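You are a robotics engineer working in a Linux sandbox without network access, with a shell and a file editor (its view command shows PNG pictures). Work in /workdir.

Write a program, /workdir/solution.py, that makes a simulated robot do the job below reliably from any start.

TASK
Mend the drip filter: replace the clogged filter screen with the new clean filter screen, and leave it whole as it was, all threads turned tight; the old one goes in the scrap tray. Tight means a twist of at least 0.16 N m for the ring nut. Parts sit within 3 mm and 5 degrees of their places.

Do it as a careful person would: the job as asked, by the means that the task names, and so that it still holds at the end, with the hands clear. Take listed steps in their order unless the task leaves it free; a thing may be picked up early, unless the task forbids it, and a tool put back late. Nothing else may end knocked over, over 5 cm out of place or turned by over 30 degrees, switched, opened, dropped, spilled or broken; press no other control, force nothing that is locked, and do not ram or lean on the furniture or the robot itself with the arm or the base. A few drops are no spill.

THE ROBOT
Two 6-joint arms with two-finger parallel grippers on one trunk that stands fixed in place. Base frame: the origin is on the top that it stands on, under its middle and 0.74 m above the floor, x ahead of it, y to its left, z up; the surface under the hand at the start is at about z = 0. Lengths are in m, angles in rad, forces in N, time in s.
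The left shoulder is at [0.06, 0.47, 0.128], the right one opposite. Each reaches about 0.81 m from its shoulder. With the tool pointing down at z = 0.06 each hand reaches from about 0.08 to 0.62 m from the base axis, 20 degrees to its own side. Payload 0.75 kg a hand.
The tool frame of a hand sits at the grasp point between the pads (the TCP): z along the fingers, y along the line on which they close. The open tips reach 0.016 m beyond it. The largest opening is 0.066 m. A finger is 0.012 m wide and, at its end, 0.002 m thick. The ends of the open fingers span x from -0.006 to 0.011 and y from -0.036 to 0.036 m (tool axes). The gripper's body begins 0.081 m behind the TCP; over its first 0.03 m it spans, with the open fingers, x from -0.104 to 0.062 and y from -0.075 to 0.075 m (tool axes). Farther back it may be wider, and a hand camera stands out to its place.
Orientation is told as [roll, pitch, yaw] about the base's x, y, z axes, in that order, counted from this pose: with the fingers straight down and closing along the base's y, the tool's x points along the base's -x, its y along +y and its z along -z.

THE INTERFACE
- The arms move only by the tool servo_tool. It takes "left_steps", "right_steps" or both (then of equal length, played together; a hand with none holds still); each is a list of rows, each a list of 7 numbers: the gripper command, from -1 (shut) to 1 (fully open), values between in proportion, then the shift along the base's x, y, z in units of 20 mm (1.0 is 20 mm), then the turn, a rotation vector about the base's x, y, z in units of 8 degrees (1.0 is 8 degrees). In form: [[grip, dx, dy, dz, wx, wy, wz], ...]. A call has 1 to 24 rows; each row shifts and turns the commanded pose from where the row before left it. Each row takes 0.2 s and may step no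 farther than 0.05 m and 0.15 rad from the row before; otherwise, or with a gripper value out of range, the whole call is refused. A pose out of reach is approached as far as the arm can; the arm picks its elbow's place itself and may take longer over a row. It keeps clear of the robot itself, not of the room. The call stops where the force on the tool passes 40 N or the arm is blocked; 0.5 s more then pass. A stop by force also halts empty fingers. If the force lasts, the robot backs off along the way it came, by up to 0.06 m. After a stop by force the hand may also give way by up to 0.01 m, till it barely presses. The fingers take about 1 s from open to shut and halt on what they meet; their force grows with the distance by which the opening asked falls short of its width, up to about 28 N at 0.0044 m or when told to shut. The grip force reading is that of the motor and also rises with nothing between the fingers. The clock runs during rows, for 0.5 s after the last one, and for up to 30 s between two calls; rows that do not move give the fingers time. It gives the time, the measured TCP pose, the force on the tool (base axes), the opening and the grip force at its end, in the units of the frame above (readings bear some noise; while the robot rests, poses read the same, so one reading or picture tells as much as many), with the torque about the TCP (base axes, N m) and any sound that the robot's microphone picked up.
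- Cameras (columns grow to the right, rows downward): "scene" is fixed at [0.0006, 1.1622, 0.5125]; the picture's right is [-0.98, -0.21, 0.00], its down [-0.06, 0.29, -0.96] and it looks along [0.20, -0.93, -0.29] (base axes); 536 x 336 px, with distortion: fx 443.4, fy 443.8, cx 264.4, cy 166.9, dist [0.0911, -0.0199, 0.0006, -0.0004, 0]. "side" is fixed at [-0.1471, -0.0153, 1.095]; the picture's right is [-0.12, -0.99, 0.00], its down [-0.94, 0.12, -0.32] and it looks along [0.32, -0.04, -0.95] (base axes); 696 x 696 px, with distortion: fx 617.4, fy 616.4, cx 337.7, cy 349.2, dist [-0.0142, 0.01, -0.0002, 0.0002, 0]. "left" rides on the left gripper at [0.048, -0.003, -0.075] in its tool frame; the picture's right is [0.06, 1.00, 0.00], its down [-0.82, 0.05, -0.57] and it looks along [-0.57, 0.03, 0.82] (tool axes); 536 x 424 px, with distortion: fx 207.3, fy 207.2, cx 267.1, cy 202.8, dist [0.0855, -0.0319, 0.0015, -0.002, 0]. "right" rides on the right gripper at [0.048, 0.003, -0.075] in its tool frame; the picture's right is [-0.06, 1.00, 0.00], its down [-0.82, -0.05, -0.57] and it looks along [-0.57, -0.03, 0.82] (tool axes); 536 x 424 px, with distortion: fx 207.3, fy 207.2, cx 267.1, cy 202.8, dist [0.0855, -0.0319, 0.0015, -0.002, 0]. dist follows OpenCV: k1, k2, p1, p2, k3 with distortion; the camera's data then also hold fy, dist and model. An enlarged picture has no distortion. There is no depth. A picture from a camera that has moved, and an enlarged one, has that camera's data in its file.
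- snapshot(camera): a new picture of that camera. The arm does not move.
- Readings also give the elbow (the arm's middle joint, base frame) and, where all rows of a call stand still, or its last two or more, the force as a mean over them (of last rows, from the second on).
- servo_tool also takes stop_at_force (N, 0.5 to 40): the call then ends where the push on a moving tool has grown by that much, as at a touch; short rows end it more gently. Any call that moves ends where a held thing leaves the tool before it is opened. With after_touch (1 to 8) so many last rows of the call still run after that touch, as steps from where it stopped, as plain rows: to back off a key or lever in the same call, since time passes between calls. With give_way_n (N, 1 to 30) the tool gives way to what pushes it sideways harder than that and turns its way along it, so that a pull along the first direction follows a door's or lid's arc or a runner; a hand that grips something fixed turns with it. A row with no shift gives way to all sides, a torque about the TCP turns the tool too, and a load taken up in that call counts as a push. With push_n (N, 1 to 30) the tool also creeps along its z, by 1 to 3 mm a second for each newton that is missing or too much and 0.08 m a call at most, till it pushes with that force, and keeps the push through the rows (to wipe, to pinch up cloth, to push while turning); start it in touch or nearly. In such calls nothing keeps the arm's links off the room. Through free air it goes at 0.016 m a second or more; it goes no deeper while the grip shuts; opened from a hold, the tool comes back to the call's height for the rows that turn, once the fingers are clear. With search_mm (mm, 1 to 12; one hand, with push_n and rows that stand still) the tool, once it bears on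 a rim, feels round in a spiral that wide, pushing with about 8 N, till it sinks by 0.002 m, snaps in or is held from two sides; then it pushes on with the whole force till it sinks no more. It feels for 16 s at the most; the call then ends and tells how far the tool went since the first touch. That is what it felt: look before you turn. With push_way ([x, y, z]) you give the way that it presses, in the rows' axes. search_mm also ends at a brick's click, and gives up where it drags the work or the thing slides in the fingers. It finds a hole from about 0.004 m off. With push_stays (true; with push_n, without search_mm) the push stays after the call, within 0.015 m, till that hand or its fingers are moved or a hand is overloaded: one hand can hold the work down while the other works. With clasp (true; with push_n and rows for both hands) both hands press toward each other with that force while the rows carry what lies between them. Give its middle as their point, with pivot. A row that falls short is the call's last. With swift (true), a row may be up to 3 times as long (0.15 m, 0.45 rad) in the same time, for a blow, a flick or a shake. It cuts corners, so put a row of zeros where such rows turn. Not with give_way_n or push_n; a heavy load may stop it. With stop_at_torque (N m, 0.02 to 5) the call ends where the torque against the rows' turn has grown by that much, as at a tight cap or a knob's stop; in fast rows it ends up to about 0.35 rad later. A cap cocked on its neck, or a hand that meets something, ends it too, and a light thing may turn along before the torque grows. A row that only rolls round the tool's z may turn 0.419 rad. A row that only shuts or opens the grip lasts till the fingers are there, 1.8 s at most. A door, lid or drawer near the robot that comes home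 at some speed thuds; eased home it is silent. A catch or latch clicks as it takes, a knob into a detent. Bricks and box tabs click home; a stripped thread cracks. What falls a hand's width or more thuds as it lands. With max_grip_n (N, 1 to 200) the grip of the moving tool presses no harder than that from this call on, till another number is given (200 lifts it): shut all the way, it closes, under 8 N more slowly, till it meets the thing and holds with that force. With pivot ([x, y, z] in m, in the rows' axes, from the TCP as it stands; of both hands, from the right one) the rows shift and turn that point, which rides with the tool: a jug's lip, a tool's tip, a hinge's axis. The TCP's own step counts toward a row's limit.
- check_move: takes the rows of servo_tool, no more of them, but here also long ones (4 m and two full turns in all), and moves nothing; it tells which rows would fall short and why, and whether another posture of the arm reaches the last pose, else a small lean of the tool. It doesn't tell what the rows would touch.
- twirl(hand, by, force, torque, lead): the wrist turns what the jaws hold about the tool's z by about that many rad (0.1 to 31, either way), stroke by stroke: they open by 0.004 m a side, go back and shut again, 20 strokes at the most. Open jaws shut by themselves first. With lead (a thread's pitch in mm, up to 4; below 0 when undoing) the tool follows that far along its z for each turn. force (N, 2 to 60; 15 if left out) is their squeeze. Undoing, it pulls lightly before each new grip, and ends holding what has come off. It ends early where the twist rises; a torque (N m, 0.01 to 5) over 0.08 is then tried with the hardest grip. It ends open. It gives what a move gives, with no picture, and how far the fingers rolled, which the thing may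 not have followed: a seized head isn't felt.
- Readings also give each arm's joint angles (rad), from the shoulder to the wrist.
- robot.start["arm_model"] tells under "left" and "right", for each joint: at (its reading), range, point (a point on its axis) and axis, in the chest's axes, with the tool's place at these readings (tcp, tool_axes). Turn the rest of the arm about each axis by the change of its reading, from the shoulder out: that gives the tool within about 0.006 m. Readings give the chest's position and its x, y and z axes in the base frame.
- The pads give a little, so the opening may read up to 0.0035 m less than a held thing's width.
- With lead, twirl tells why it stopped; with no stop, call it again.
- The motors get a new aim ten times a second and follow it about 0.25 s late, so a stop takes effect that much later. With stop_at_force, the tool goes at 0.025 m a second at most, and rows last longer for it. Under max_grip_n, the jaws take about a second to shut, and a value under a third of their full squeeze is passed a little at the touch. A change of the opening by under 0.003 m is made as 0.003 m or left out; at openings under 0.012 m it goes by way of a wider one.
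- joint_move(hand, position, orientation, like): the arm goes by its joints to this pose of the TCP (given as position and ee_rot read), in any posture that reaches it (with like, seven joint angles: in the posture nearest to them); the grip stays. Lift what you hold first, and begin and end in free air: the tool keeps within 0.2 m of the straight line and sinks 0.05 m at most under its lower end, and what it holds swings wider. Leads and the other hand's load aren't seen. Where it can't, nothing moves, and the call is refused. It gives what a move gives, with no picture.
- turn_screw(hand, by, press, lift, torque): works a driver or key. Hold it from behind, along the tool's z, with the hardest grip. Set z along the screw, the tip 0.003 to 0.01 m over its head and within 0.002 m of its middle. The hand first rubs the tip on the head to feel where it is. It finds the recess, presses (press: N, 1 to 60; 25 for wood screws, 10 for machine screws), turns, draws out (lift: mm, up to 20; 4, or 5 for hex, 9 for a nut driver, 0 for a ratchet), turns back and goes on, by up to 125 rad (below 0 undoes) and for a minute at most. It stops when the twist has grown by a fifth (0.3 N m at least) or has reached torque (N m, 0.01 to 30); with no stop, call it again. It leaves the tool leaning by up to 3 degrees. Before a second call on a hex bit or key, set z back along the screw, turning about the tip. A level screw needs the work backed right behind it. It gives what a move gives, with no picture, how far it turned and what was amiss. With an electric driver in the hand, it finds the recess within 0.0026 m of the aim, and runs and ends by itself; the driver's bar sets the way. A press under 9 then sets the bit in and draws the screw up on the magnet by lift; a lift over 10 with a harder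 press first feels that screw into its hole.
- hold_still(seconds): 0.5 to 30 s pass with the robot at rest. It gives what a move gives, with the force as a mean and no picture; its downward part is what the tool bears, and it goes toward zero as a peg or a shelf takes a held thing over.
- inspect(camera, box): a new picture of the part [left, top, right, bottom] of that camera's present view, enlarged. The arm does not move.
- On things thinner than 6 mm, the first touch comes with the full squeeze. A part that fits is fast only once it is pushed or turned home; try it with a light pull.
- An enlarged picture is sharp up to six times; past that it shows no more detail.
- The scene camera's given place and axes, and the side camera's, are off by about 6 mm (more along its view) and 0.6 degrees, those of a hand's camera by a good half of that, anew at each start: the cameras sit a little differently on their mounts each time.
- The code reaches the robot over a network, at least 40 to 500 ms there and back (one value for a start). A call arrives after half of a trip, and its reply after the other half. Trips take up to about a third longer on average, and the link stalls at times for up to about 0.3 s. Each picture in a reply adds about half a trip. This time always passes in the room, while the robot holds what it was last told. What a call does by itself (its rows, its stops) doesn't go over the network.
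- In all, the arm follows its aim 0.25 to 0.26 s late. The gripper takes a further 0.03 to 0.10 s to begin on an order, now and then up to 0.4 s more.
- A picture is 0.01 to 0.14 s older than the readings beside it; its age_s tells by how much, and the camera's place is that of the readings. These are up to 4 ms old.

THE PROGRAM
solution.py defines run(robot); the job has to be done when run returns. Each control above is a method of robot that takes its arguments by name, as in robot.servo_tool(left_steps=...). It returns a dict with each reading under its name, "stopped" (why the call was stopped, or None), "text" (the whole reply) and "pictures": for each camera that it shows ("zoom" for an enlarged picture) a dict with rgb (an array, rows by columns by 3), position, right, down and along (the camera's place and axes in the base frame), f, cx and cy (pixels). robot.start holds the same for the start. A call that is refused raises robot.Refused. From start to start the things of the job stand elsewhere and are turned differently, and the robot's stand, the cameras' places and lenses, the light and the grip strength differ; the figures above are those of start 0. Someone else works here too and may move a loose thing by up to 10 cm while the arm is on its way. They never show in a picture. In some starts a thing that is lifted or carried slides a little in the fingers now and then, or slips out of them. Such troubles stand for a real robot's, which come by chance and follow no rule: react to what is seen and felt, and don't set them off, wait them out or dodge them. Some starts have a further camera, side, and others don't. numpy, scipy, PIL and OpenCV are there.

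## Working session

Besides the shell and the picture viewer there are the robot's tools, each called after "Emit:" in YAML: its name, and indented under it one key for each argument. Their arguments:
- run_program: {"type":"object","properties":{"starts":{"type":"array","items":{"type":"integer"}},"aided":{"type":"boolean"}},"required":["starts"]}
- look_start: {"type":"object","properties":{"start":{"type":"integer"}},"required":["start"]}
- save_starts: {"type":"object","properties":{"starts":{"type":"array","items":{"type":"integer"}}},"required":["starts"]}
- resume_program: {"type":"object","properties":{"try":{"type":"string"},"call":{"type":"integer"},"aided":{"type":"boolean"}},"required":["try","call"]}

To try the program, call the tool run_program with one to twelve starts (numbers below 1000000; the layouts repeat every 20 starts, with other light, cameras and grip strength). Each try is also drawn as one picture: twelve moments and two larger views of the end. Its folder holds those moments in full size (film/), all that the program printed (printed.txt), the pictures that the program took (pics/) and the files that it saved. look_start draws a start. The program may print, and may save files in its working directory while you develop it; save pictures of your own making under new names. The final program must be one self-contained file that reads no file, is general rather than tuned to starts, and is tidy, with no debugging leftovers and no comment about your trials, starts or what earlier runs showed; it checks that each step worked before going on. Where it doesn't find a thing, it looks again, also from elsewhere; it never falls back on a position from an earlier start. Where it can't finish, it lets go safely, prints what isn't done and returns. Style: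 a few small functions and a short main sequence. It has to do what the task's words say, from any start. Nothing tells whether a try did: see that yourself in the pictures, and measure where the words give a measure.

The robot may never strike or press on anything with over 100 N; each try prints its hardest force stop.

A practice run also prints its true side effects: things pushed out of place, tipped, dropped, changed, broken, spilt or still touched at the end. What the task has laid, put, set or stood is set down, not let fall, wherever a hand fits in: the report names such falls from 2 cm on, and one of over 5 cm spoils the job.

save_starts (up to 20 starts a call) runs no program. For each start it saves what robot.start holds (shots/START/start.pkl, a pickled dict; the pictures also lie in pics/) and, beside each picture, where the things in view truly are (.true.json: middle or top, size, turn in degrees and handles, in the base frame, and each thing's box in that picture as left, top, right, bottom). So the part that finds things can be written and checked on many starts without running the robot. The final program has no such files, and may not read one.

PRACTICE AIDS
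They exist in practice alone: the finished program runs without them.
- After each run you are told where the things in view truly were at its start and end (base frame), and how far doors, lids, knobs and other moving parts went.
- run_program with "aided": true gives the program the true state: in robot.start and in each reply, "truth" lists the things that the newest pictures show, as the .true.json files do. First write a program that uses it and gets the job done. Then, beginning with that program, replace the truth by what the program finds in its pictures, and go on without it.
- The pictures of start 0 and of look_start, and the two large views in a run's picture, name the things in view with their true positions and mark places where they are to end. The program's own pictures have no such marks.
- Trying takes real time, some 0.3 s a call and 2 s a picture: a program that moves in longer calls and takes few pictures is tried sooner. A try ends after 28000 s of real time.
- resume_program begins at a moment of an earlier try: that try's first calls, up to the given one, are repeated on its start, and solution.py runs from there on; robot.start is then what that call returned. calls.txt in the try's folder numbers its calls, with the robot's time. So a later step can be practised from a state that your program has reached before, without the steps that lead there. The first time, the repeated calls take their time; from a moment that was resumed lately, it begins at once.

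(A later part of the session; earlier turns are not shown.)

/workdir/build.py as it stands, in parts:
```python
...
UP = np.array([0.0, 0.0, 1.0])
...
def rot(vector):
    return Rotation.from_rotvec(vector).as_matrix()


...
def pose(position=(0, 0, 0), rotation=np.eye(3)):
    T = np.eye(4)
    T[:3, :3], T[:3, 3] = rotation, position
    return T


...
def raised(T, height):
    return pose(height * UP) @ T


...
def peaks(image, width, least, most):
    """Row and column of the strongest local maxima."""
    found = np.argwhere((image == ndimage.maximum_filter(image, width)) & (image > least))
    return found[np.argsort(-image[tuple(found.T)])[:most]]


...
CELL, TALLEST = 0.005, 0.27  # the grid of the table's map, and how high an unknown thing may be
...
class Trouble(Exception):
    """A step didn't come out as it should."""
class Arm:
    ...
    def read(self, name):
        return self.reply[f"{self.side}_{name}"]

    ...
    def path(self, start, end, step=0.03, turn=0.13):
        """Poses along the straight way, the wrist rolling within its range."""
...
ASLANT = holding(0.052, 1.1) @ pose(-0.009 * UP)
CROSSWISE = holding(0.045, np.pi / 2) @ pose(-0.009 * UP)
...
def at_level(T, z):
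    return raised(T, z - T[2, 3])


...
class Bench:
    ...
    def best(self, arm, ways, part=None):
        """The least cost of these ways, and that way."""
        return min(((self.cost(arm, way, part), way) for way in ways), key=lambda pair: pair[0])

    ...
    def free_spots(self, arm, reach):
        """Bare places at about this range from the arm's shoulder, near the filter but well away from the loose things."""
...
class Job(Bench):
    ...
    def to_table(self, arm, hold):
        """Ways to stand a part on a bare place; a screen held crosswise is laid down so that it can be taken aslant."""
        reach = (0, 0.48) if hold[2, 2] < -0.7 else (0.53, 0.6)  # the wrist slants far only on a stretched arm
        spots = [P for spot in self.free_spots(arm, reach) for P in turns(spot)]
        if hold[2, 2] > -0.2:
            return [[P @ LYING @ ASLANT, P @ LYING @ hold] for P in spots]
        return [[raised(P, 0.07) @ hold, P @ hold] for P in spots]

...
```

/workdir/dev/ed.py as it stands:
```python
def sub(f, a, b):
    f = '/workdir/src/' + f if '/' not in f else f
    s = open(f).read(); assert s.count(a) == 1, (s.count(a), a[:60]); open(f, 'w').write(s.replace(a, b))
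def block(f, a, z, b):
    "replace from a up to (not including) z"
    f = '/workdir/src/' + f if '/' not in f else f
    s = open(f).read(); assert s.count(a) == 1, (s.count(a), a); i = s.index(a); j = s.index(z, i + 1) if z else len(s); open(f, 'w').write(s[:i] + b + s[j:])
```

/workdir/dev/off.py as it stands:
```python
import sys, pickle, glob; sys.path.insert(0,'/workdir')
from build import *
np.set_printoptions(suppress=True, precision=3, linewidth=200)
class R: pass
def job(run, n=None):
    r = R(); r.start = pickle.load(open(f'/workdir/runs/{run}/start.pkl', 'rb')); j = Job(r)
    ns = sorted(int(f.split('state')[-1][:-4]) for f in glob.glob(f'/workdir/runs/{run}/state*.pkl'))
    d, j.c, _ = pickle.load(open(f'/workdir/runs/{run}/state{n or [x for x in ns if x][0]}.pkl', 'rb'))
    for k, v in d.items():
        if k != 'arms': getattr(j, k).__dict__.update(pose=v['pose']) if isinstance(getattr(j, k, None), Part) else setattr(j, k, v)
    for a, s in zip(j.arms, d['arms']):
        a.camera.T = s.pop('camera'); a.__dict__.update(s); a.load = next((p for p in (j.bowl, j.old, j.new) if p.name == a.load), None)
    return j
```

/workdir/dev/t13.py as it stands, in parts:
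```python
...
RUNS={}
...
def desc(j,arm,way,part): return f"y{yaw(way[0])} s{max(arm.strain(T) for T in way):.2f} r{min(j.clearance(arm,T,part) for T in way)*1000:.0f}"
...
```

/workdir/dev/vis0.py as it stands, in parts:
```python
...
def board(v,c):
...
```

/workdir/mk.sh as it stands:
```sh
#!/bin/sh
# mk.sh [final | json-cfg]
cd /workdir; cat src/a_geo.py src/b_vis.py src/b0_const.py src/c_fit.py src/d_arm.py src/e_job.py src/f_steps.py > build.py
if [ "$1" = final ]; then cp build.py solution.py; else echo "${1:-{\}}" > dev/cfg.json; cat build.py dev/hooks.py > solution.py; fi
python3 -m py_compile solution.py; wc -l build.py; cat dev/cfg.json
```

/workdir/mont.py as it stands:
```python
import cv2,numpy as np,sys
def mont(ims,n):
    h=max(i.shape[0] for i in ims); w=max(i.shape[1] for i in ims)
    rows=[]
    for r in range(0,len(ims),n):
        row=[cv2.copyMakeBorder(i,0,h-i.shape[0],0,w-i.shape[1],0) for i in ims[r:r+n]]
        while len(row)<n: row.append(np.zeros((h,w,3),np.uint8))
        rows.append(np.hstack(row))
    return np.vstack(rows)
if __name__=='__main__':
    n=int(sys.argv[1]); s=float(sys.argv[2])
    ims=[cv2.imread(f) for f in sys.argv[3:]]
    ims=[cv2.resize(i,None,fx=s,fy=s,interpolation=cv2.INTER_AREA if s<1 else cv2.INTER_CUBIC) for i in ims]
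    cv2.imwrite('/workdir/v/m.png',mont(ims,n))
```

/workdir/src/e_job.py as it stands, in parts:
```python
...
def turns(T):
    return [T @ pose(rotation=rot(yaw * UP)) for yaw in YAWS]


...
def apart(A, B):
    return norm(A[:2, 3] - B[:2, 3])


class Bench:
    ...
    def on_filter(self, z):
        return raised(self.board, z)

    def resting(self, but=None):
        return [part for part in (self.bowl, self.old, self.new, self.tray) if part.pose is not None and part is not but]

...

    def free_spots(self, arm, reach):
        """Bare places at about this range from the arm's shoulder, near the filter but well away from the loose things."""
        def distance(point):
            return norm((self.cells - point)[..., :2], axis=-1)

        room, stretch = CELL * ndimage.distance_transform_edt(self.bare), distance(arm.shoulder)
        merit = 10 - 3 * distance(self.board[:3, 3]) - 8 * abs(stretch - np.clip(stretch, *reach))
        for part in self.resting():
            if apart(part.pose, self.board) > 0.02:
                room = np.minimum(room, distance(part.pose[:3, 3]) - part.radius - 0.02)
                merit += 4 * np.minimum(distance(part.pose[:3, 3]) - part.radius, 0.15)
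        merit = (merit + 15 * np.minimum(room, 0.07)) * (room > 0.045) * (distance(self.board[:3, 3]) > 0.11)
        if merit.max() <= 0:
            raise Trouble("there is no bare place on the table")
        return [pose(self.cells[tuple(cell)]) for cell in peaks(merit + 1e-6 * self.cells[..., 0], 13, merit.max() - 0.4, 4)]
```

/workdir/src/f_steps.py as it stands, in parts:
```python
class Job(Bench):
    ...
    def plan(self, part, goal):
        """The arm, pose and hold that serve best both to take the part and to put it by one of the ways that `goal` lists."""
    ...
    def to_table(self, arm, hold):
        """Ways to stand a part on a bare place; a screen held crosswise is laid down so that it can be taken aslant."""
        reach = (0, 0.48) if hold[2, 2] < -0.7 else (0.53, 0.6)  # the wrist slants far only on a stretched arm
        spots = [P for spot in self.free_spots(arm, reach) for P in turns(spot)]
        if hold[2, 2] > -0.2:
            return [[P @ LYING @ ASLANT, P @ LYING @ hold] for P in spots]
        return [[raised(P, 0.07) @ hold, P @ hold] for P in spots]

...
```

Emit:
run_program:
  starts: [356,347,363,368,374,379]
  aided: true

```text
start 356: the program ran to its end; ended at 526 s after 258 calls; force stops 0; side effects: none; picture: runs/033_start356/film.png
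truly, at the start (base frame, m): clean filter screen middle [0.327, -0.243, 0.043], turned -5.0 degrees; filter bowl middle [0.32, -0.1, 0.128], turned -90.0 degrees; ring nut middle [0.32, -0.1, 0.084], turned -90.0 degrees; clogged filter screen middle [0.32, -0.1, 0.121], turned -90.0 degrees; scrap tray top [0.31, 0.12, 0.004], turned -90.0 degrees
truly, at the end (base frame, m): clean filter screen middle [0.326, -0.639, 0.012], turned -83.0 degrees; filter bowl middle [0.453, -0.186, 0.042], turned -38.0 degrees; ring nut middle [0.452, -0.187, 0.01], turned 74.0 degrees; clogged filter screen middle [0.312, 0.119, 0.016], turned -45.0 degrees; scrap tray top [0.31, 0.12, 0.004], turned -90.0 degrees
Trouble: the clogged screen isn't in the fingers.
Trouble: the clean screen isn't in the fingers.
Trouble: the clean screen can't be found.
Trouble: the clean screen can't be found.
Trouble: the clean screen can't be found.
Not done: fit new screen, put back bowl, tighten nut

start 347: the program ran to its end; ended at 392 s after 186 calls; force stops 0; side effects: none; picture: runs/033_start347/film.png
truly, at the start (base frame, m): clean filter screen middle [0.082, -0.19, 0.043], turned -159.0 degrees; filter bowl middle [0.22, 0.05, 0.128], turned -90.0 degrees; ring nut middle [0.22, 0.05, 0.084], turned -90.0 degrees; clogged filter screen middle [0.22, 0.05, 0.121], turned -90.0 degrees; scrap tray top [0.21, 0.27, 0.004], turned -90.0 degrees; drip filter leaflet middle [0.417, 0.069, 0.133], turned -100.0 degrees; scrap tray middle [0.21, 0.27, 0.014], turned -90.0 degrees
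truly, at the end (base frame, m): clean filter screen middle [0.082, -0.19, 0.043], turned -159.0 degrees; filter bowl middle [0.109, 0.048, 0.042], turned -34.0 degrees; ring nut middle [0.108, 0.049, 0.01], turned -11.0 degrees; clogged filter screen middle [0.436, 0.296, 0.014], turned -131.0 degrees; scrap tray top [0.21, 0.27, 0.004], turned -90.0 degrees; scrap tray middle [0.21, 0.27, 0.014], turned -90.0 degrees
Trouble: the clogged screen isn't in the fingers.
Trouble: the clogged screen can't be found.
Trouble: the clogged screen can't be found.
Trouble: the clogged screen can't be found.
Not done: scrap old screen, fit new screen, put back bowl, tighten nut

start 363: the program ran to its end; ended at 455 s after 215 calls; force stops 0; side effects: none; picture: runs/033_start363/film.png
truly, at the start (base frame, m): clean filter screen middle [0.3, 0.027, 0.043], turned -123.0 degrees; filter bowl middle [0.22, 0.05, 0.128], turned -90.0 degrees; ring nut middle [0.22, 0.05, 0.084], turned -90.0 degrees; clogged filter screen middle [0.22, 0.05, 0.121], turned -90.0 degrees; scrap tray top [0.21, 0.27, 0.004], turned -90.0 degrees; drip filter leaflet middle [0.479, 0.178, 0.133], turned -94.0 degrees; scrap tray middle [0.21, 0.27, 0.014], turned -90.0 degrees
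truly, at the end (base frame, m): clean filter screen middle [0.306, -0.047, 0.012], turned -161.0 degrees; filter bowl middle [0.107, 0.045, 0.042], turned -166.0 degrees; ring nut middle [0.107, 0.046, 0.01], turned -8.0 degrees; clogged filter screen middle [0.208, 0.269, 0.016], turned -47.0 degrees; scrap tray top [0.21, 0.27, 0.004], turned -90.0 degrees; scrap tray middle [0.21, 0.27, 0.014], turned -90.0 degrees; drip filter leaflet middle [0.479, 0.178, 0.133], turned -94.0 degrees
Trouble: the clogged screen isn't in the fingers.
Trouble: the clean screen isn't in the fingers.
Trouble: the clean screen is out of reach.
Trouble: the clean screen is out of reach.
Trouble: the clean screen is out of reach.
Not done: fit new screen, put back bowl, tighten nut

start 368: the program ran to its end; ended at 1028 s after 459 calls; force stops 0; side effects: none; picture: runs/033_start368/film.png
truly, at the start (base frame, m): clean filter screen middle [0.105, -0.25, 0.043], turned 131.0 degrees; filter bowl middle [0.32, -0.05, 0.128], turned -90.0 degrees; ring nut middle [0.32, -0.05, 0.084], turned -90.0 degrees; clogged filter screen middle [0.32, -0.05, 0.121], turned -90.0 degrees; scrap tray top [0.31, 0.17, 0.004], turned -90.0 degrees; scrap tray middle [0.31, 0.17, 0.014], turned -90.0 degrees
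truly, at the end (base frame, m): clean filter screen middle [0.32, -0.051, 0.121], turned 124.0 degrees; filter bowl middle [0.319, -0.05, 0.128], turned -66.0 degrees; ring nut middle [0.32, -0.05, 0.084], turned 53.0 degrees; clogged filter screen middle [0.315, 0.169, 0.016], turned 134.0 degrees; scrap tray top [0.31, 0.17, 0.004], turned -90.0 degrees; scrap tray middle [0.31, 0.17, 0.014], turned -90.0 degrees
Trouble: the clogged screen isn't in the fingers.
Trouble: the clogged screen isn't where it was.
Trouble: the clean screen isn't in the fingers.
Trouble: the bowl isn't where it was.
The filter is mended.

start 374: the program ran to its end; ended at 809 s after 370 calls; force stops 0; side effects: none; picture: runs/033_start374/film.png
truly, at the start (base frame, m): clean filter screen middle [0.036, -0.083, 0.043], turned 168.0 degrees; filter bowl middle [0.22, 0.0, 0.128], turned -90.0 degrees; ring nut middle [0.22, 0.0, 0.084], turned -90.0 degrees; clogged filter screen middle [0.22, 0.0, 0.121], turned -90.0 degrees; scrap tray top [0.21, 0.22, 0.004], turned -90.0 degrees; scrap tray middle [0.21, 0.22, 0.014], turned -90.0 degrees; drip filter leaflet middle [0.496, -0.068, 0.133], turned -87.0 degrees
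truly, at the end (base frame, m): clean filter screen middle [0.036, -0.083, 0.043], turned 168.0 degrees; filter bowl middle [0.348, -0.085, 0.042], turned -173.0 degrees; ring nut middle [0.348, -0.085, 0.01], turned 52.0 degrees; clogged filter screen middle [0.533, 0.22, 0.012], turned -16.0 degrees; scrap tray top [0.21, 0.22, 0.004], turned -90.0 degrees; scrap tray middle [0.21, 0.22, 0.014], turned -90.0 degrees
Trouble: the clogged screen isn't in the fingers.
Trouble: the clogged screen is out of reach.
Trouble: the clogged screen is out of reach.
Trouble: the clogged screen is out of reach.
Not done: scrap old screen, fit new screen, put back bowl, tighten nut

start 379: the program ran to its end; ended at 592 s after 278 calls; force stops 0; side effects: none; picture: runs/033_start379/film.png
truly, at the start (base frame, m): clean filter screen middle [0.388, -0.079, 0.043], turned 58.0 degrees; filter bowl middle [0.32, 0.0, 0.128], turned -90.0 degrees; ring nut middle [0.32, 0.0, 0.084], turned -90.0 degrees; clogged filter screen middle [0.32, 0.0, 0.121], turned -90.0 degrees; scrap tray top [0.31, 0.22, 0.004], turned -90.0 degrees; scrap tray middle [0.31, 0.22, 0.014], turned -90.0 degrees; drip filter leaflet middle [0.57, -0.112, 0.133], turned -94.0 degrees
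truly, at the end (base frame, m): clean filter screen middle [0.465, -0.059, 0.012], turned -16.0 degrees; filter bowl middle [0.205, 0.016, 0.042], turned 111.0 degrees; ring nut middle [0.205, 0.017, 0.01], turned 21.0 degrees; clogged filter screen middle [0.31, 0.216, 0.016], turned 134.0 degrees; scrap tray top [0.31, 0.22, 0.004], turned -90.0 degrees; scrap tray middle [0.31, 0.22, 0.014], turned -90.0 degrees
Trouble: the clogged screen isn't in the fingers.
Trouble: the clogged screen has moved.
Trouble: the clogged screen is out of reach.
Trouble: the clean screen isn't in the fingers.
Trouble: the clean screen is out of reach.
Trouble: the clean screen is out of reach.
Trouble: the clean screen is out of reach.
Not done: fit new screen, put back bowl, tighten nut
```

```bash
cd /workdir && awk '/FAULT drop clog/{f=1} f' runs/033_start374/log.txt | grep -E "plan|TROUBLE|spot|MOVED|set_grip" | cut -c1-150 | head -24; echo; awk '/FAULT drop clog/{f=1} f' runs/033_start347/log.txt | grep -E "plan|TROUBLE|spot|sightings clog" | cut -c1-150 | head -12; echo;  awk '/FAULT drop clog/{f=1} f' runs/033_start379/log.txt | grep -E "plan|TROUBLE|spot|MOVED" | cut -c1-150 | head -24; rm -f v/m.png; python3 mont.py 3 0.8 runs/033_start347/film/$(ls runs/033_start347/film | tail -1) runs/033_start379/film/$(ls runs/033_start379/film | tail -1) runs/033_start374/film/$(ls runs/033_start374/film | tail -1); ls runs/033_start347/film
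```

```text
125 set_grip (1.0,) l [439 203 112] ln [-6 -17] y-0 lagz 2
127 set_grip (-1,) l [442 214 141] ln [-8 -17] y0 lagz -9 Fz -4 w 0.0
129 spot scrap tray True at [210 220.1 17] lean [0 0] ERR [-0 0.1 3] tilt 0 yaw -90
129 TROUBLE the clogged screen isn't in the fingers
130 set_grip (1.0,) l [195 225 234] ln [0 -1] y0 lagz 1
133 spot scrap tray True at [210.3 221.5 18.6] lean [0 0] ERR [0.3 1.5 4.6] tilt 0 yaw -90
135 TROUBLE the clogged screen isn't where it was
148 spot clogged screen True at [416.3 246.7 8] lean [-6.4 -56.9] ERR [0.3 9.7 -4] tilt 90 yaw 172
151 spot clogged screen True at [416.9 233.6 9.7] lean [-6.4 -56.9] ERR [0.9 -3.4 -2.3] tilt 90 yaw 172
151 plan clogged screen left tilt 57 yaw -74
160 set_grip (-1,) l [419 223 20] ln [-0 1] y-97 lagz 0 Fz -0 w 22.7
171 set_grip (1.0,) l [541 210 20] ln [1 -2] y75 lagz 1
175 spot clogged screen True at [531.8 209.1 8.6] lean [-14.1 -55.5] ERR [-1.2 -7.9 -3.4] tilt 90 yaw -16
175 plan clogged screen left tilt 57 yaw 59
186 set_grip (-1,) l [539 211 22] ln [0 1] y75 lagz 0 Fz -0 w 23.0
196 set_grip (1.0,) l [539 214 22] ln [0 -1] y75
200 spot clogged screen True at [531.4 210.7 9] lean [-13.9 -55.6] ERR [-1.6 -9.3 -3] tilt 90 yaw -16
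200 plan clogged screen left tilt 57 yaw 59
209 set_grip (-1,) l [539 213 21] ln [0 1] y75 Fz -0 w 22.7
219 set_grip (1.0,) l [537 214 21] ln [0 -0] y75
221 TROUBLE the clogged screen is out of reach
225 spot clogged screen True at [532.3 210.6 9.7] lean [-14.3 -55.5] ERR [-0.7 -9.4 -2.3] tilt 90 yaw -16
225 plan clogged screen left tilt 57 yaw 59
234 set_grip (-1,) l [539 212 23] ln [0 1] y75 lagz 0 Fz -0 w 23.0

129 spot scrap tray True at [209.5 270 17.8] lean [-0 -0] ERR [-0.5 -0 3.8] tilt 0 yaw -90
129 TROUBLE the clogged screen isn't in the fingers
133 spot scrap tray True at [210.2 271.9 20] lean [0 -0] ERR [0.2 1.9 6] tilt 0 yaw -90
135 TROUBLE the clogged screen isn't where it was
148 sightings clogged screen 0.61@[82 -192] 0.20@[99 -135] 0.19@[373 291] 0.17@[378 288] 0.16@[379 290] 0.06@[208 -60]
148 sightings clogged screen 0.10@[199 170] 0.07@[267 -4] 0.06@[757 -253] 0.05@[768 -318] 0.05@[258 28] 0.03@[750 -171]
148 spot clogged screen False none
148 TROUBLE the clogged screen can't be found
151 spot scrap tray True at [209.6 270 18.4] lean [-0 0] ERR [-0.4 -0 4.4] tilt 0 yaw -90
153 TROUBLE the clogged screen isn't where it was
166 sightings clogged screen 0.59@[81 -191] 0.49@[88 -199] 0.22@[375 291] 0.16@[379 289] 0.15@[381 288] 0.07@[207 -62]
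166 sightings clogged screen 0.53@[91 -185] 0.11@[199 170] 0.08@[255 -59] 0.08@[267 -4] 0.07@[257 18] 0.06@[227 167]

139 spot scrap tray True at [310.1 220.1 15.5] lean [0 -0] ERR [0.1 0.1 1.5] tilt 0 yaw -90
139 TROUBLE the clogged screen isn't in the fingers
143 spot scrap tray True at [309.9 221.2 18] lean [-0 0] ERR [-0.1 1.2 4] tilt 0 yaw -90
145 TROUBLE the clogged screen isn't where it was
158 spot clogged screen True at [486.6 156 11.2] lean [-3 -57.2] ERR [11.6 14 -0.8] tilt 90 yaw 177
161 spot clogged screen True at [489.2 144.8 10.3] lean [-2.9 -57.2] ERR [14.2 2.8 -1.7] tilt 90 yaw 177
161 plan clogged screen left tilt 51 yaw 67
164 MOVED clogged filter screen [0.475, 0.142, 0.012] [0.453, 0.205, 0.012] 90
165 TROUBLE the clogged screen has moved
169 spot clogged screen True at [453.8 205.9 8.5] lean [-2.8 -57.2] ERR [0.8 0.9 -3.5] tilt 90 yaw 177
169 plan None
169 TROUBLE the clogged screen is out of reach
171 spot clogged screen True at [460.9 210.3 5.2] lean [-3.3 -57.2] ERR [7.9 5.3 -6.8] tilt 90 yaw 177
171 plan clogged screen left tilt 51 yaw 67
196 spot clogged screen True at [539.5 168.5 38.3] lean [0 0] ERR [6.5 0.5 -4.7] tilt 180 yaw 104
196 plan clogged screen left tilt 17 yaw -15
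211 spot scrap tray True at [310.5 220.2 15.2] lean [0 -0] ERR [0.5 0.2 1.2] tilt 0 yaw -90
223 spot scrap tray True at [309.9 220.2 15.5] lean [0 -0] ERR [-0.1 0.2 1.5] tilt 0 yaw -90
226 spot clean screen True at [389.4 -78.7 39.1] lean [0 0] ERR [1.4 0.3 -3.9] tilt 0 yaw 58
226 plan clean screen right tilt 6 yaw 0
250 TROUBLE the clean screen isn't in the fingers
255 TROUBLE the clean screen isn't where it was
268 spot clean screen True at [473.9 -64.3 9.6] lean [-16.8 -54.8] ERR [8.9 -5.3 -2.4] tilt 90 yaw -16
271 spot clean screen True at [463.2 -54.5 8.5] lean [-14.1 -55.5] ERR [-1.8 4.5 -3.5] tilt 90 yaw -16
00_0s.png
01_21s.png
02_50s.png
03_80s.png
04_102s.png
05_127s.png
06_157s.png
07_185s.png
08_226s.png
09_286s.png
10_338s.png
11_392s.png
```

View /workdir/v/m.png

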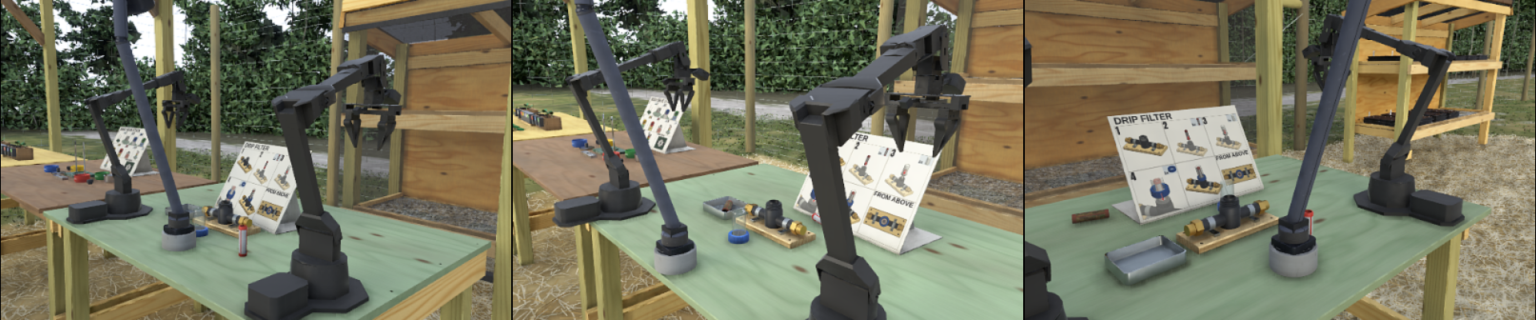

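```bash
cd /workdir && cat > dev/t14.py <<'E'
import sys; sys.path.insert(0,'/workdir/dev')
from off import *
from t13 import desc
for r,name in (('033_start374','old'),('033_start379','new'),('033_start363','new')):
    ns = sorted(int(f.split('state')[-1][:-4]) for f in glob.glob(f'/workdir/runs/{r}/state*.pkl'))
    j=job(r,ns[-2]); p=getattr(j,name); print(r,p.pose[:3,3],p.pose[:3,2]); p.pose=at_level(p.pose,.012)
    for a in j.arms:
        print([s[:2,3].round(2) for s in j.free_spots(a,(.53,.6))])
        for hold in (ASLANT,CROSSWISE):
            for P in (p.pose, p.pose @ pose(p.top * UP, rot([np.pi, 0, 0]))):
                print('  ',a.side,desc(j,a,[P@hold,raised(P,p.lift)@hold],p),end='')
            c,w=j.best(a,j.to_table(a,hold),p); print(' >',round(c,1),desc(j,a,w,p))
E
python3 dev/t14.py
```

```text
033_start374 [0.519 0.18  0.012] [0.256 0.967 0.014]
[array([0.34, 0.04]), array([ 0.13, -0.13]), array([ 0.13, -0.06])]
   left y75 s0.74 r6   left y-105 s0.95 r-111 > 53.5 y-135 s0.80 r-39
   left y75 s0.77 r6   left y-105 s0.78 r-4 > 2.5 y75 s0.97 r3
[array([0.11, 0.07]), array([0.34, 0.05]), array([0.01, 0.13])]
   right y75 s2.73 r6   right y-105 s1.73 r-111 > 4.3 y165 s0.98 r4
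   right y75 s2.28 r6   right y-105 s2.22 r-4 > 52.2 y0 s0.90 r-53
033_start379 [ 0.471 -0.018  0.009] [-0.244 -0.97  -0.   ]
[array([ 0.21, -0.11]), array([0.52, 0.16]), array([0.44, 0.08])]
   left y-104 s1.74 r-29   left y76 s1.09 r-43 > 3.0 y-105 s0.84 r8
   left y-104 s1.40 r-31   left y76 s1.37 r-30 > 1.6 y60 s0.77 r5
[array([0.07, 0.13]), array([ 0.43, -0.1 ]), array([0.42, 0.05])]
   right y-104 s0.98 r-29   right y76 s1.47 r-43 > 53.5 y105 s0.83 r-16
   right y-104 s1.09 r-31   right y76 s1.08 r-30 > 52.2 y-75 s0.87 r-74
033_start363 [ 0.287 -0.002  0.01 ] [ 0.336 -0.942 -0.   ]
[array([ 0.18, -0.12]), array([ 0.11, -0.09]), array([ 0.06, -0.12]), array([ 0.32, -0.1 ])]
   left y-70 s1.47 r-22   left y110 s1.20 r-53 > 53.4 y-30 s0.78 r-39
   left y-70 s1.01 r-23   left y110 s1.24 r-23 > 52.2 y30 s0.88 r-53
[array([ 0.43, -0.08]), array([0.33, 0.09]), array([-0.01,  0.13])]
   right y-70 s0.72 r-22   right y110 s0.91 r-53 > 3.0 y-15 s0.86 r8
   right y-70 s0.91 r-23   right y110 s0.66 r-23 > 1.6 y-60 s0.76 r5
```

```bash
cd /workdir && python3 - <<'E'
import sys; sys.path.insert(0,'dev')
from ed import sub, block
d,e,f='src/d_arm.py','src/e_job.py','src/f_steps.py'
sub(e,'''    def free_spots(self, arm, reach):
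        """Bare places at about this range from the arm's shoulder, near the filter but well away from the loose things."""''','''    def free_spots(self, arm, slanted):
        """Bare places near the filter but well away from the loose things; a slanted hand needs more room and a stretched arm."""''')
sub(e,'''        room, stretch = CELL * ndimage.distance_transform_edt(self.bare), distance(arm.shoulder)
        merit = 10 - 3 * distance(self.board[:3, 3]) - 8 * abs(stretch - np.clip(stretch, *reach))
''','''        near, far, ample = (0.52, 0.6, 0.13) if slanted else (0, 0.48, 0.07)
        room, stretch = CELL * ndimage.distance_transform_edt(self.bare), distance(arm.shoulder)
        merit = 10 - 3 * distance(self.board[:3, 3]) - 8 * abs(stretch - np.clip(stretch, near, far))
''')
sub(e,'''np.minimum(room, 0.07))''','''np.minimum(room, ample))''')
sub(f,'''        reach = (0, 0.48) if hold[2, 2] < -0.7 else (0.53, 0.6)  # the wrist slants far only on a stretched arm
        spots = [P for spot in self.free_spots(arm, reach) for P in turns(spot)]
''','''        spots = [P for spot in self.free_spots(arm, hold[2, 2] > -0.7) for P in turns(spot)]
''')
E
./mk.sh >/dev/null; cat > dev/t16.py <<'E'
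import sys; sys.path.insert(0,'/workdir/dev')
from off import *
from t13 import desc, RUNS, plan
n=0
for k,r in sorted(RUNS.items()):
    j=job(r); j.bowl.pose=j.on_filter(.083); a,P,s=plan(j,j.bowl,j.to_table); j.bowl.pose=P; j.old.pose=j.new.pose=None
    out=[]
    for a in j.arms:
        c,w=j.best(a,j.to_table(a,ASLANT),j.new); c2,w2=j.best(a,j.to_table(a,CROSSWISE),j.new)
        j.new.pose=w[1]@inv(ASLANT); p=j.plan(j.new,j.to_table) if c<30 else None; j.new.pose=None
        out.append(f"{a.side[0]} stand {c:.0f} {w[1][:2,3].round(2)} repick {bool(p)} lay {c2:.0f}"); n+=c<30 and c2<30 and bool(p)
    print(k,' | '.join(out))
print(n,'of 40')
E
python3 dev/t16.py
```

```text
0 l stand 53 [ 0.08 -0.13] repick False lay 103 | r stand 3 [ 0.58 -0.21] repick True lay 2
1 l stand 3 [0.48 0.08] repick True lay 2 | r stand 54 [0.11 0.13] repick False lay 103
2 l stand 3 [0.54 0.3 ] repick True lay 2 | r stand 54 [0.02 0.12] repick False lay 52
3 l stand 4 [ 0.03 -0.12] repick True lay 53 | r stand 3 [ 0.46 -0.14] repick True lay 2
4 l stand 3 [ 0.07 -0.15] repick True lay 2 | r stand 3 [0.1  0.13] repick True lay 3
5 l stand 3 [0.56 0.3 ] repick True lay 2 | r stand 3 [0.29 0.01] repick True lay 2
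6 l stand 3 [ 0.11 -0.13] repick True lay 3 | r stand 3 [0.1  0.12] repick True lay 103
7 l stand 3 [ 0.21 -0.16] repick True lay 52 | r stand 3 [ 0.6  -0.22] repick True lay 53
8 l stand 3 [ 0.15 -0.08] repick True lay 3 | r stand 3 [ 0.57 -0.31] repick True lay 2
9 l stand 54 [ 0.05 -0.13] repick False lay 103 | r stand 3 [ 0.57 -0.28] repick True lay 2
10 l stand 3 [0.57 0.35] repick True lay 2 | r stand 54 [0.04 0.11] repick False lay 53
11 l stand 54 [ 0.07 -0.14] repick False lay 103 | r stand 3 [ 0.62 -0.27] repick True lay 53
12 l stand 3 [0.5 0.2] repick True lay 2 | r stand 53 [0.26 0.1 ] repick False lay 102
13 l stand 4 [ 0.11 -0.12] repick True lay 103 | r stand 3 [ 0.64 -0.34] repick True lay 2
14 l stand 3 [0.54 0.27] repick True lay 2 | r stand 3 [0.03 0.16] repick True lay 52
15 l stand 3 [0.56 0.32] repick True lay 2 | r stand 3 [0.05 0.17] repick True lay 52
16 l stand 3 [ 0.15 -0.11] repick True lay 53 | r stand 3 [0.1  0.13] repick True lay 2
17 l stand 54 [ 0.12 -0.09] repick False lay 52 | r stand 54 [0.14 0.05] repick False lay 52
18 l stand 3 [ 0.08 -0.13] repick True lay 2 | r stand 54 [0.06 0.15] repick False lay 103
19 l stand 3 [0.54 0.23] repick True lay 2 | r stand 53 [ 0.44 -0.01] repick False lay 103
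20 of 40
```

```bash
cd /workdir && python3 - <<'E'
import sys; sys.path.insert(0,'dev')
from ed import sub, block
e='src/e_job.py'
s=open(e).read()
i=s.index('    def free_spots(self, arm, slanted):')
s=s[:i]+'''    def free_spots(self, arm, slanted):
        """Bare places for a part: the best few near the filter, or for a slanted hand all that suit its wrist."""
        def distance(point):
            return norm((self.cells - point)[..., :2], axis=-1)

        room, stretch = CELL * ndimage.distance_transform_edt(self.bare), distance(arm.shoulder)
        merit = 10 - 3 * distance(self.board[:3, 3]) - 8 * np.maximum(stretch - 0.48, 0)
        for part in self.resting():
            if apart(part.pose, self.board) > 0.02:
                room = np.minimum(room, distance(part.pose[:3, 3]) - part.radius - 0.02)
                merit += 4 * np.minimum(distance(part.pose[:3, 3]) - part.radius, 0.15)
        merit = (merit + 15 * np.minimum(room, 0.07)) * (room > 0.045) * (distance(self.board[:3, 3]) > 0.11)
        if slanted:
            cells = 10 * np.argwhere(((merit > 0) & (abs(stretch - 0.53) < 0.06))[::10, ::10])
        else:
            cells = peaks(merit + 1e-6 * self.cells[..., 0], 13, max(merit.max() - 0.4, 0.1), 4)
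        if not len(cells):
            raise Trouble("there is no bare place on the table")
        return [pose(self.cells[tuple(cell)]) for cell in cells]
'''
open(e,'w').write(s)
E
./mk.sh >/dev/null; time python3 dev/t16.py
```

```text
0 l stand 54 [ 0.06 -0.1 ] repick False lay 52 | r stand 3 [ 0.6  -0.25] repick True lay 2
1 l stand 3 [0.54 0.15] repick True lay 2 | r stand 3 [ 0.6  -0.31] repick True lay 2
2 l stand 3 [0.59 0.3 ] repick True lay 2 | r stand 3 [ 0.6  -0.36] repick True lay 2
3 l stand 54 [ 0.15 -0.1 ] repick False lay 52 | r stand 3 [ 0.59 -0.25] repick True lay 2
4 l stand 3 [0.6  0.31] repick True lay 2 | r stand 3 [ 0.6  -0.35] repick True lay 2
5 l stand 3 [0.6 0.3] repick True lay 2 | r stand 3 [ 0.6  -0.44] repick True lay 2
6 l stand 3 [0.6  0.51] repick True lay 2 | r stand 3 [ 0.54 -0.15] repick True lay 2
7 l stand 3 [0.6  0.41] repick True lay 2 | r stand 3 [ 0.59 -0.25] repick True lay 2
8 l stand 3 [0.6  0.31] repick True lay 2 | r stand 3 [ 0.6  -0.26] repick True lay 2
9 l stand 3 [0.6  0.49] repick True lay 2 | r stand 3 [ 0.6 -0.3] repick True lay 2
10 l stand 3 [0.6  0.39] repick True lay 2 | r stand 3 [ 0.59 -0.35] repick True lay 2
11 l stand 3 [0.55 0.36] repick True lay 2 | r stand 3 [ 0.59 -0.3 ] repick True lay 2
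12 l stand 3 [0.59 0.25] repick True lay 2 | r stand 54 [0.11 0.05] repick False lay 52
13 l stand 3 [0.6  0.31] repick True lay 2 | r stand 3 [ 0.6  -0.31] repick True lay 2
14 l stand 3 [0.59 0.25] repick True lay 2 | r stand 3 [ 0.6  -0.36] repick True lay 2
15 l stand 3 [0.6  0.26] repick True lay 2 | r stand 3 [ 0.6  -0.31] repick True lay 2
16 l stand 3 [0.54 0.15] repick True lay 2 | r stand 3 [ 0.6  -0.36] repick True lay 2
17 l stand 3 [0.59 0.35] repick True lay 2 | r stand 3 [ 0.6  -0.44] repick True lay 2
18 l stand 3 [ 0.24 -0.05] repick True lay 2 | r stand 3 [ 0.6  -0.44] repick True lay 2
19 l stand 3 [0.59 0.25] repick True lay 2 | r stand 54 [0.06 0.1 ] repick False lay 52
36 of 40
real	1m8.339s
user	1m6.636s
sys	0m0.116s
```

```bash
cd /workdir && ./mk.sh '{"faults": {"drop clogged screen": {"n":1,"table":0.03,"lean":0.25}, "drop clean screen": {"n":1,"lean":0.2}, "shift bowl":[0.05,-0.06,0], "shift scrap tray":[0.04,0.06,0]}}'
```

```text
1067 build.py
{"faults": {"drop clogged screen": {"n":1,"table":0.03,"lean":0.25}, "drop clean screen": {"n":1,"lean":0.2}, "shift bowl":[0.05,-0.06,0], "shift scrap tray":[0.04,0.06,0]}}
```

Emit:
run_program:
  starts: [374,384,386,391,393,397]
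  aided: true

```text
start 374: the program ran to its end; ended at 507 s after 234 calls; force stops 0; side effects: none; picture: runs/034_start374/film.png
truly, at the start (base frame, m): clean filter screen middle [0.036, -0.083, 0.043], turned 168.0 degrees; filter bowl middle [0.22, 0.0, 0.128], turned -90.0 degrees; ring nut middle [0.22, 0.0, 0.084], turned -90.0 degrees; clogged filter screen middle [0.22, 0.0, 0.121], turned -90.0 degrees; scrap tray top [0.21, 0.22, 0.004], turned -90.0 degrees; scrap tray middle [0.21, 0.22, 0.014], turned -90.0 degrees; drip filter leaflet middle [0.496, -0.068, 0.133], turned -87.0 degrees
truly, at the end (base frame, m): clean filter screen middle [0.065, -0.063, 0.012], turned 130.0 degrees; filter bowl middle [0.343, -0.079, 0.042], turned -120.0 degrees; ring nut middle [0.343, -0.08, 0.01], turned 37.0 degrees; clogged filter screen middle [0.215, 0.219, 0.016], turned -43.0 degrees; scrap tray top [0.21, 0.22, 0.004], turned -90.0 degrees; scrap tray middle [0.21, 0.22, 0.014], turned -90.0 degrees
Trouble: the clogged screen isn't in the fingers.
Trouble: the clean screen isn't in the fingers.
Trouble: the clean screen is out of reach.
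Trouble: the clean screen is out of reach.
Trouble: the clean screen is out of reach.
Not done: fit new screen, put back bowl, tighten nut

start 384: the program ran to its end; ended at 881 s after 419 calls; force stops 0; side effects: none; picture: runs/034_start384/film.png
truly, at the start (base frame, m): clean filter screen middle [0.185, -0.094, 0.043], turned 92.0 degrees; filter bowl middle [0.32, -0.05, 0.128], turned -90.0 degrees; ring nut middle [0.32, -0.05, 0.084], turned -90.0 degrees; clogged filter screen middle [0.32, -0.05, 0.121], turned -90.0 degrees; scrap tray top [0.31, 0.17, 0.004], turned -90.0 degrees; drip filter leaflet middle [0.577, 0.025, 0.133], turned -107.0 degrees; scrap tray middle [0.31, 0.17, 0.014], turned -90.0 degrees
truly, at the end (base frame, m): clean filter screen middle [0.32, -0.05, 0.121], turned -135.0 degrees; filter bowl middle [0.319, -0.05, 0.128], turned -107.0 degrees; ring nut middle [0.32, -0.05, 0.084], turned 22.0 degrees; clogged filter screen middle [0.308, 0.172, 0.016], turned 45.0 degrees; scrap tray top [0.309, 0.171, 0.004], turned -90.0 degrees; scrap tray middle [0.309, 0.171, 0.014], turned -90.0 degrees
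Trouble: the clogged screen isn't in the fingers.
Trouble: the clean screen isn't in the fingers.
Trouble: the bowl isn't where it was.
The filter is mended.

start 386: the program ran to its end; ended at 1026 s after 502 calls; force stops 0; side effects: none; picture: runs/034_start386/film.png
truly, at the start (base frame, m): clean filter screen middle [0.215, -0.085, 0.043], turned -83.0 degrees; filter bowl middle [0.27, 0.1, 0.128], turned -90.0 degrees; ring nut middle [0.27, 0.1, 0.084], turned -90.0 degrees; clogged filter screen middle [0.27, 0.1, 0.121], turned -90.0 degrees; scrap tray top [0.26, 0.32, 0.004], turned -90.0 degrees; scrap tray middle [0.26, 0.32, 0.014], turned -90.0 degrees; drip filter leaflet middle [0.59, 0.113, 0.133], turned -86.0 degrees
truly, at the end (base frame, m): clean filter screen middle [0.271, 0.101, 0.121], turned -22.0 degrees; filter bowl middle [0.27, 0.101, 0.128], turned -65.0 degrees; ring nut middle [0.27, 0.1, 0.084], turned 18.0 degrees; clogged filter screen middle [0.259, 0.32, 0.016], turned 42.0 degrees; scrap tray top [0.26, 0.32, 0.004], turned -90.0 degrees; scrap tray middle [0.26, 0.32, 0.014], turned -90.0 degrees
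Trouble: the clogged screen isn't in the fingers.
Trouble: the clogged screen isn't where it was.
Trouble: the clean screen isn't in the fingers.
Trouble: the bowl isn't where it was.
The filter is mended.

start 391: the program ran to its end; ended at 845 s after 397 calls; force stops 0; side effects: none; picture: runs/034_start391/film.png
truly, at the start (base frame, m): clean filter screen middle [0.283, -0.247, 0.043], turned -141.0 degrees; filter bowl middle [0.27, 0.0, 0.128], turned -90.0 degrees; ring nut middle [0.27, 0.0, 0.084], turned -90.0 degrees; clogged filter screen middle [0.27, 0.0, 0.121], turned -90.0 degrees; scrap tray top [0.26, 0.22, 0.004], turned -90.0 degrees; scrap tray middle [0.26, 0.22, 0.014], turned -90.0 degrees; drip filter leaflet middle [0.527, 0.056, 0.133], turned -106.0 degrees
truly, at the end (base frame, m): clean filter screen middle [0.27, -0.001, 0.121], turned -17.0 degrees; filter bowl middle [0.27, -0.001, 0.128], turned -80.0 degrees; ring nut middle [0.27, 0.0, 0.084], turned -20.0 degrees; clogged filter screen middle [0.26, 0.217, 0.016], turned -45.0 degrees; scrap tray top [0.26, 0.22, 0.004], turned -90.0 degrees; scrap tray middle [0.26, 0.22, 0.014], turned -90.0 degrees
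Trouble: the clogged screen isn't in the fingers.
Trouble: the clean screen isn't in the fingers.
Trouble: the bowl has moved.
The filter is mended.

start 393: the program ran to its end; ended at 1057 s after 449 calls; force stops 0; side effects: none; picture: runs/034_start393/film.png
truly, at the start (base frame, m): clean filter screen middle [0.356, -0.13, 0.043], turned -5.0 degrees; filter bowl middle [0.27, -0.05, 0.128], turned -90.0 degrees; ring nut middle [0.27, -0.05, 0.084], turned -90.0 degrees; clogged filter screen middle [0.27, -0.05, 0.121], turned -90.0 degrees; scrap tray top [0.26, 0.17, 0.004], turned -90.0 degrees; scrap tray middle [0.26, 0.17, 0.014], turned -90.0 degrees; drip filter leaflet middle [0.571, 0.001, 0.133], turned -96.0 degrees
truly, at the end (base frame, m): clean filter screen middle [0.27, -0.05, 0.121], turned 31.0 degrees; filter bowl middle [0.269, -0.05, 0.128], turned -45.0 degrees; ring nut middle [0.27, -0.05, 0.084], turned 51.0 degrees; clogged filter screen middle [0.263, 0.172, 0.016], turned -44.0 degrees; scrap tray top [0.26, 0.17, 0.004], turned -90.0 degrees; scrap tray middle [0.26, 0.17, 0.014], turned -90.0 degrees
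Trouble: the clogged screen isn't in the fingers.
Trouble: the clean screen isn't in the fingers.
Trouble: the bowl isn't where it was.
The filter is mended.

start 397: the program ran to its end; ended at 987 s after 452 calls; force stops 0; side effects: none; picture: runs/034_start397/film.png
truly, at the start (base frame, m): clean filter screen middle [0.093, -0.205, 0.043], turned -120.0 degrees; filter bowl middle [0.27, 0.0, 0.128], turned -90.0 degrees; ring nut middle [0.27, 0.0, 0.084], turned -90.0 degrees; clogged filter screen middle [0.27, 0.0, 0.121], turned -90.0 degrees; scrap tray top [0.26, 0.22, 0.004], turned -90.0 degrees; drip filter leaflet middle [0.489, 0.012, 0.133], turned -89.0 degrees; scrap tray middle [0.26, 0.22, 0.014], turned -90.0 degrees
truly, at the end (base frame, m): clean filter screen middle [0.27, 0.0, 0.121], turned 84.0 degrees; filter bowl middle [0.269, 0.0, 0.128], turned -121.0 degrees; ring nut middle [0.27, 0.0, 0.084], turned 13.0 degrees; clogged filter screen middle [0.256, 0.222, 0.016], turned -47.0 degrees; scrap tray top [0.26, 0.22, 0.004], turned -90.0 degrees; scrap tray middle [0.26, 0.22, 0.014], turned -90.0 degrees
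Trouble: the clogged screen isn't in the fingers.
Trouble: the clean screen isn't in the fingers.
Trouble: the bowl isn't where it was.
The filter is mended.
```

```bash
cd /workdir && ./mk.sh final >/dev/null; cmp build.py solution.py && awk 'length>130{print FILENAME": "FNR": "length}' solution.py; python3 -m pyflakes solution.py 2>&1 | head; python3 - <<'E'
import ast,re
s=open('/workdir/solution.py').read(); t=ast.parse(s)
names=[n.name for n in ast.walk(t) if isinstance(n,(ast.FunctionDef,ast.ClassDef))]
for n in t.body:
    if isinstance(n,ast.Assign):
        names+=[x.id for tg in n.targets for x in ast.walk(tg) if isinstance(x,ast.Name)]
print([n for n in names if len(re.findall(r'\b'+n+r'\b',s))<2])
print(sorted(((n.end_lineno-n.lineno+1,n.name) for n in ast.walk(t) if isinstance(n,ast.FunctionDef)),reverse=True)[:8])
print(re.findall(r'open\(|pickle|truth|debug|TODO',s))
E
grep -n "#" solution.py | cut -c1-170
```

```text
solution.py: 137: 134
solution.py: 548: 138
solution.py: 583: 138
solution.py: 610: 131
solution.py: 857: 135
python3.13: No module named pyflakes
[]
[(40, 'fit'), (23, 'round_bowl'), (22, 'move'), (22, 'match_screws'), (20, 'travel'), (19, 'sightings'), (19, 'scrap_old_screen'), (19, 'free_spots')]
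[]
120:# The things' shapes in their own frames: the board's screw heads, a screen's two red rings, the blue nut, the tray.
126:LYING = pose([-0.0425, 0, 0.012], rot([0, np.pi / 2, 0]))  # a screen on its side, with its middle over the origin
128:# Heights over the table: the socket's floor and rim, the nut's underside, the bowl's seat and the tray's floor.
131:TWIST = 0.55  # N m as read; the joints' friction takes a good part of it
133:# The gripper in the tool's frame: the fingers as its camera sees them, and points that must keep clear of things.
138:PAD = 0.004  # the pads' middle along the tool's x
139:GAZE = np.array([-0.22, 0, 0.975])  # a line of sight that the fingers leave free
140:SHAKE = np.array([0.012, 0.027, -0.024, 0.018, -0.0054, 0.012])  # the swing of each joint that overcomes its friction
142:TABLE_HUE = np.float32([-0.095, -0.19])  # log of the table's red and blue over its green, in white light
143:CELL, TALLEST = 0.005, 0.27  # the grid of the table's map, and how high an unknown thing may be
144:STRIPS = (0.27, 0.2), (0.22, -0.1), (0.16, -0.38)  # the hands' x and tilt for views that cover the table
146:TILTS = np.arange(-0.1, 0.55, 0.1)  # of the hand against a part that stands
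292:        self.aim = self.reading()  # what the arm will read once friction lets it follow its command
294:        self.load = self.hold = None  # the part in the fingers, and the tool's pose in that part's frame
299:        self.camera = View(picture, inv(self.aim) @ camera_pose(picture))  # its pose is in the tool's frame
425:    solids: list  # convex shapes that show in the colour map `shade`
429:    grip: float = 0.0  # height at which the fingers take it
430:    width: float = 0.0  # opening that the fingers read when they hold it
431:    sag: float = 0.0  # how far its origin drops against the grip once it hangs
432:    seat: float = 0.0  # height of its origin when it lies on the filter
433:    lift: float = 0.07  # rise that takes it clear of the filter
434:    pose: np.ndarray = None  # where it rests, if that is known
452:# Holds on a screen that lies, near the fingertips so that these clear the table; the first lets the hand stand it up.
915:            self.take_bearings(arm, T @ pose([-0.008, 0, 0]))  # a step aside, so that the fingers hide no screws
```

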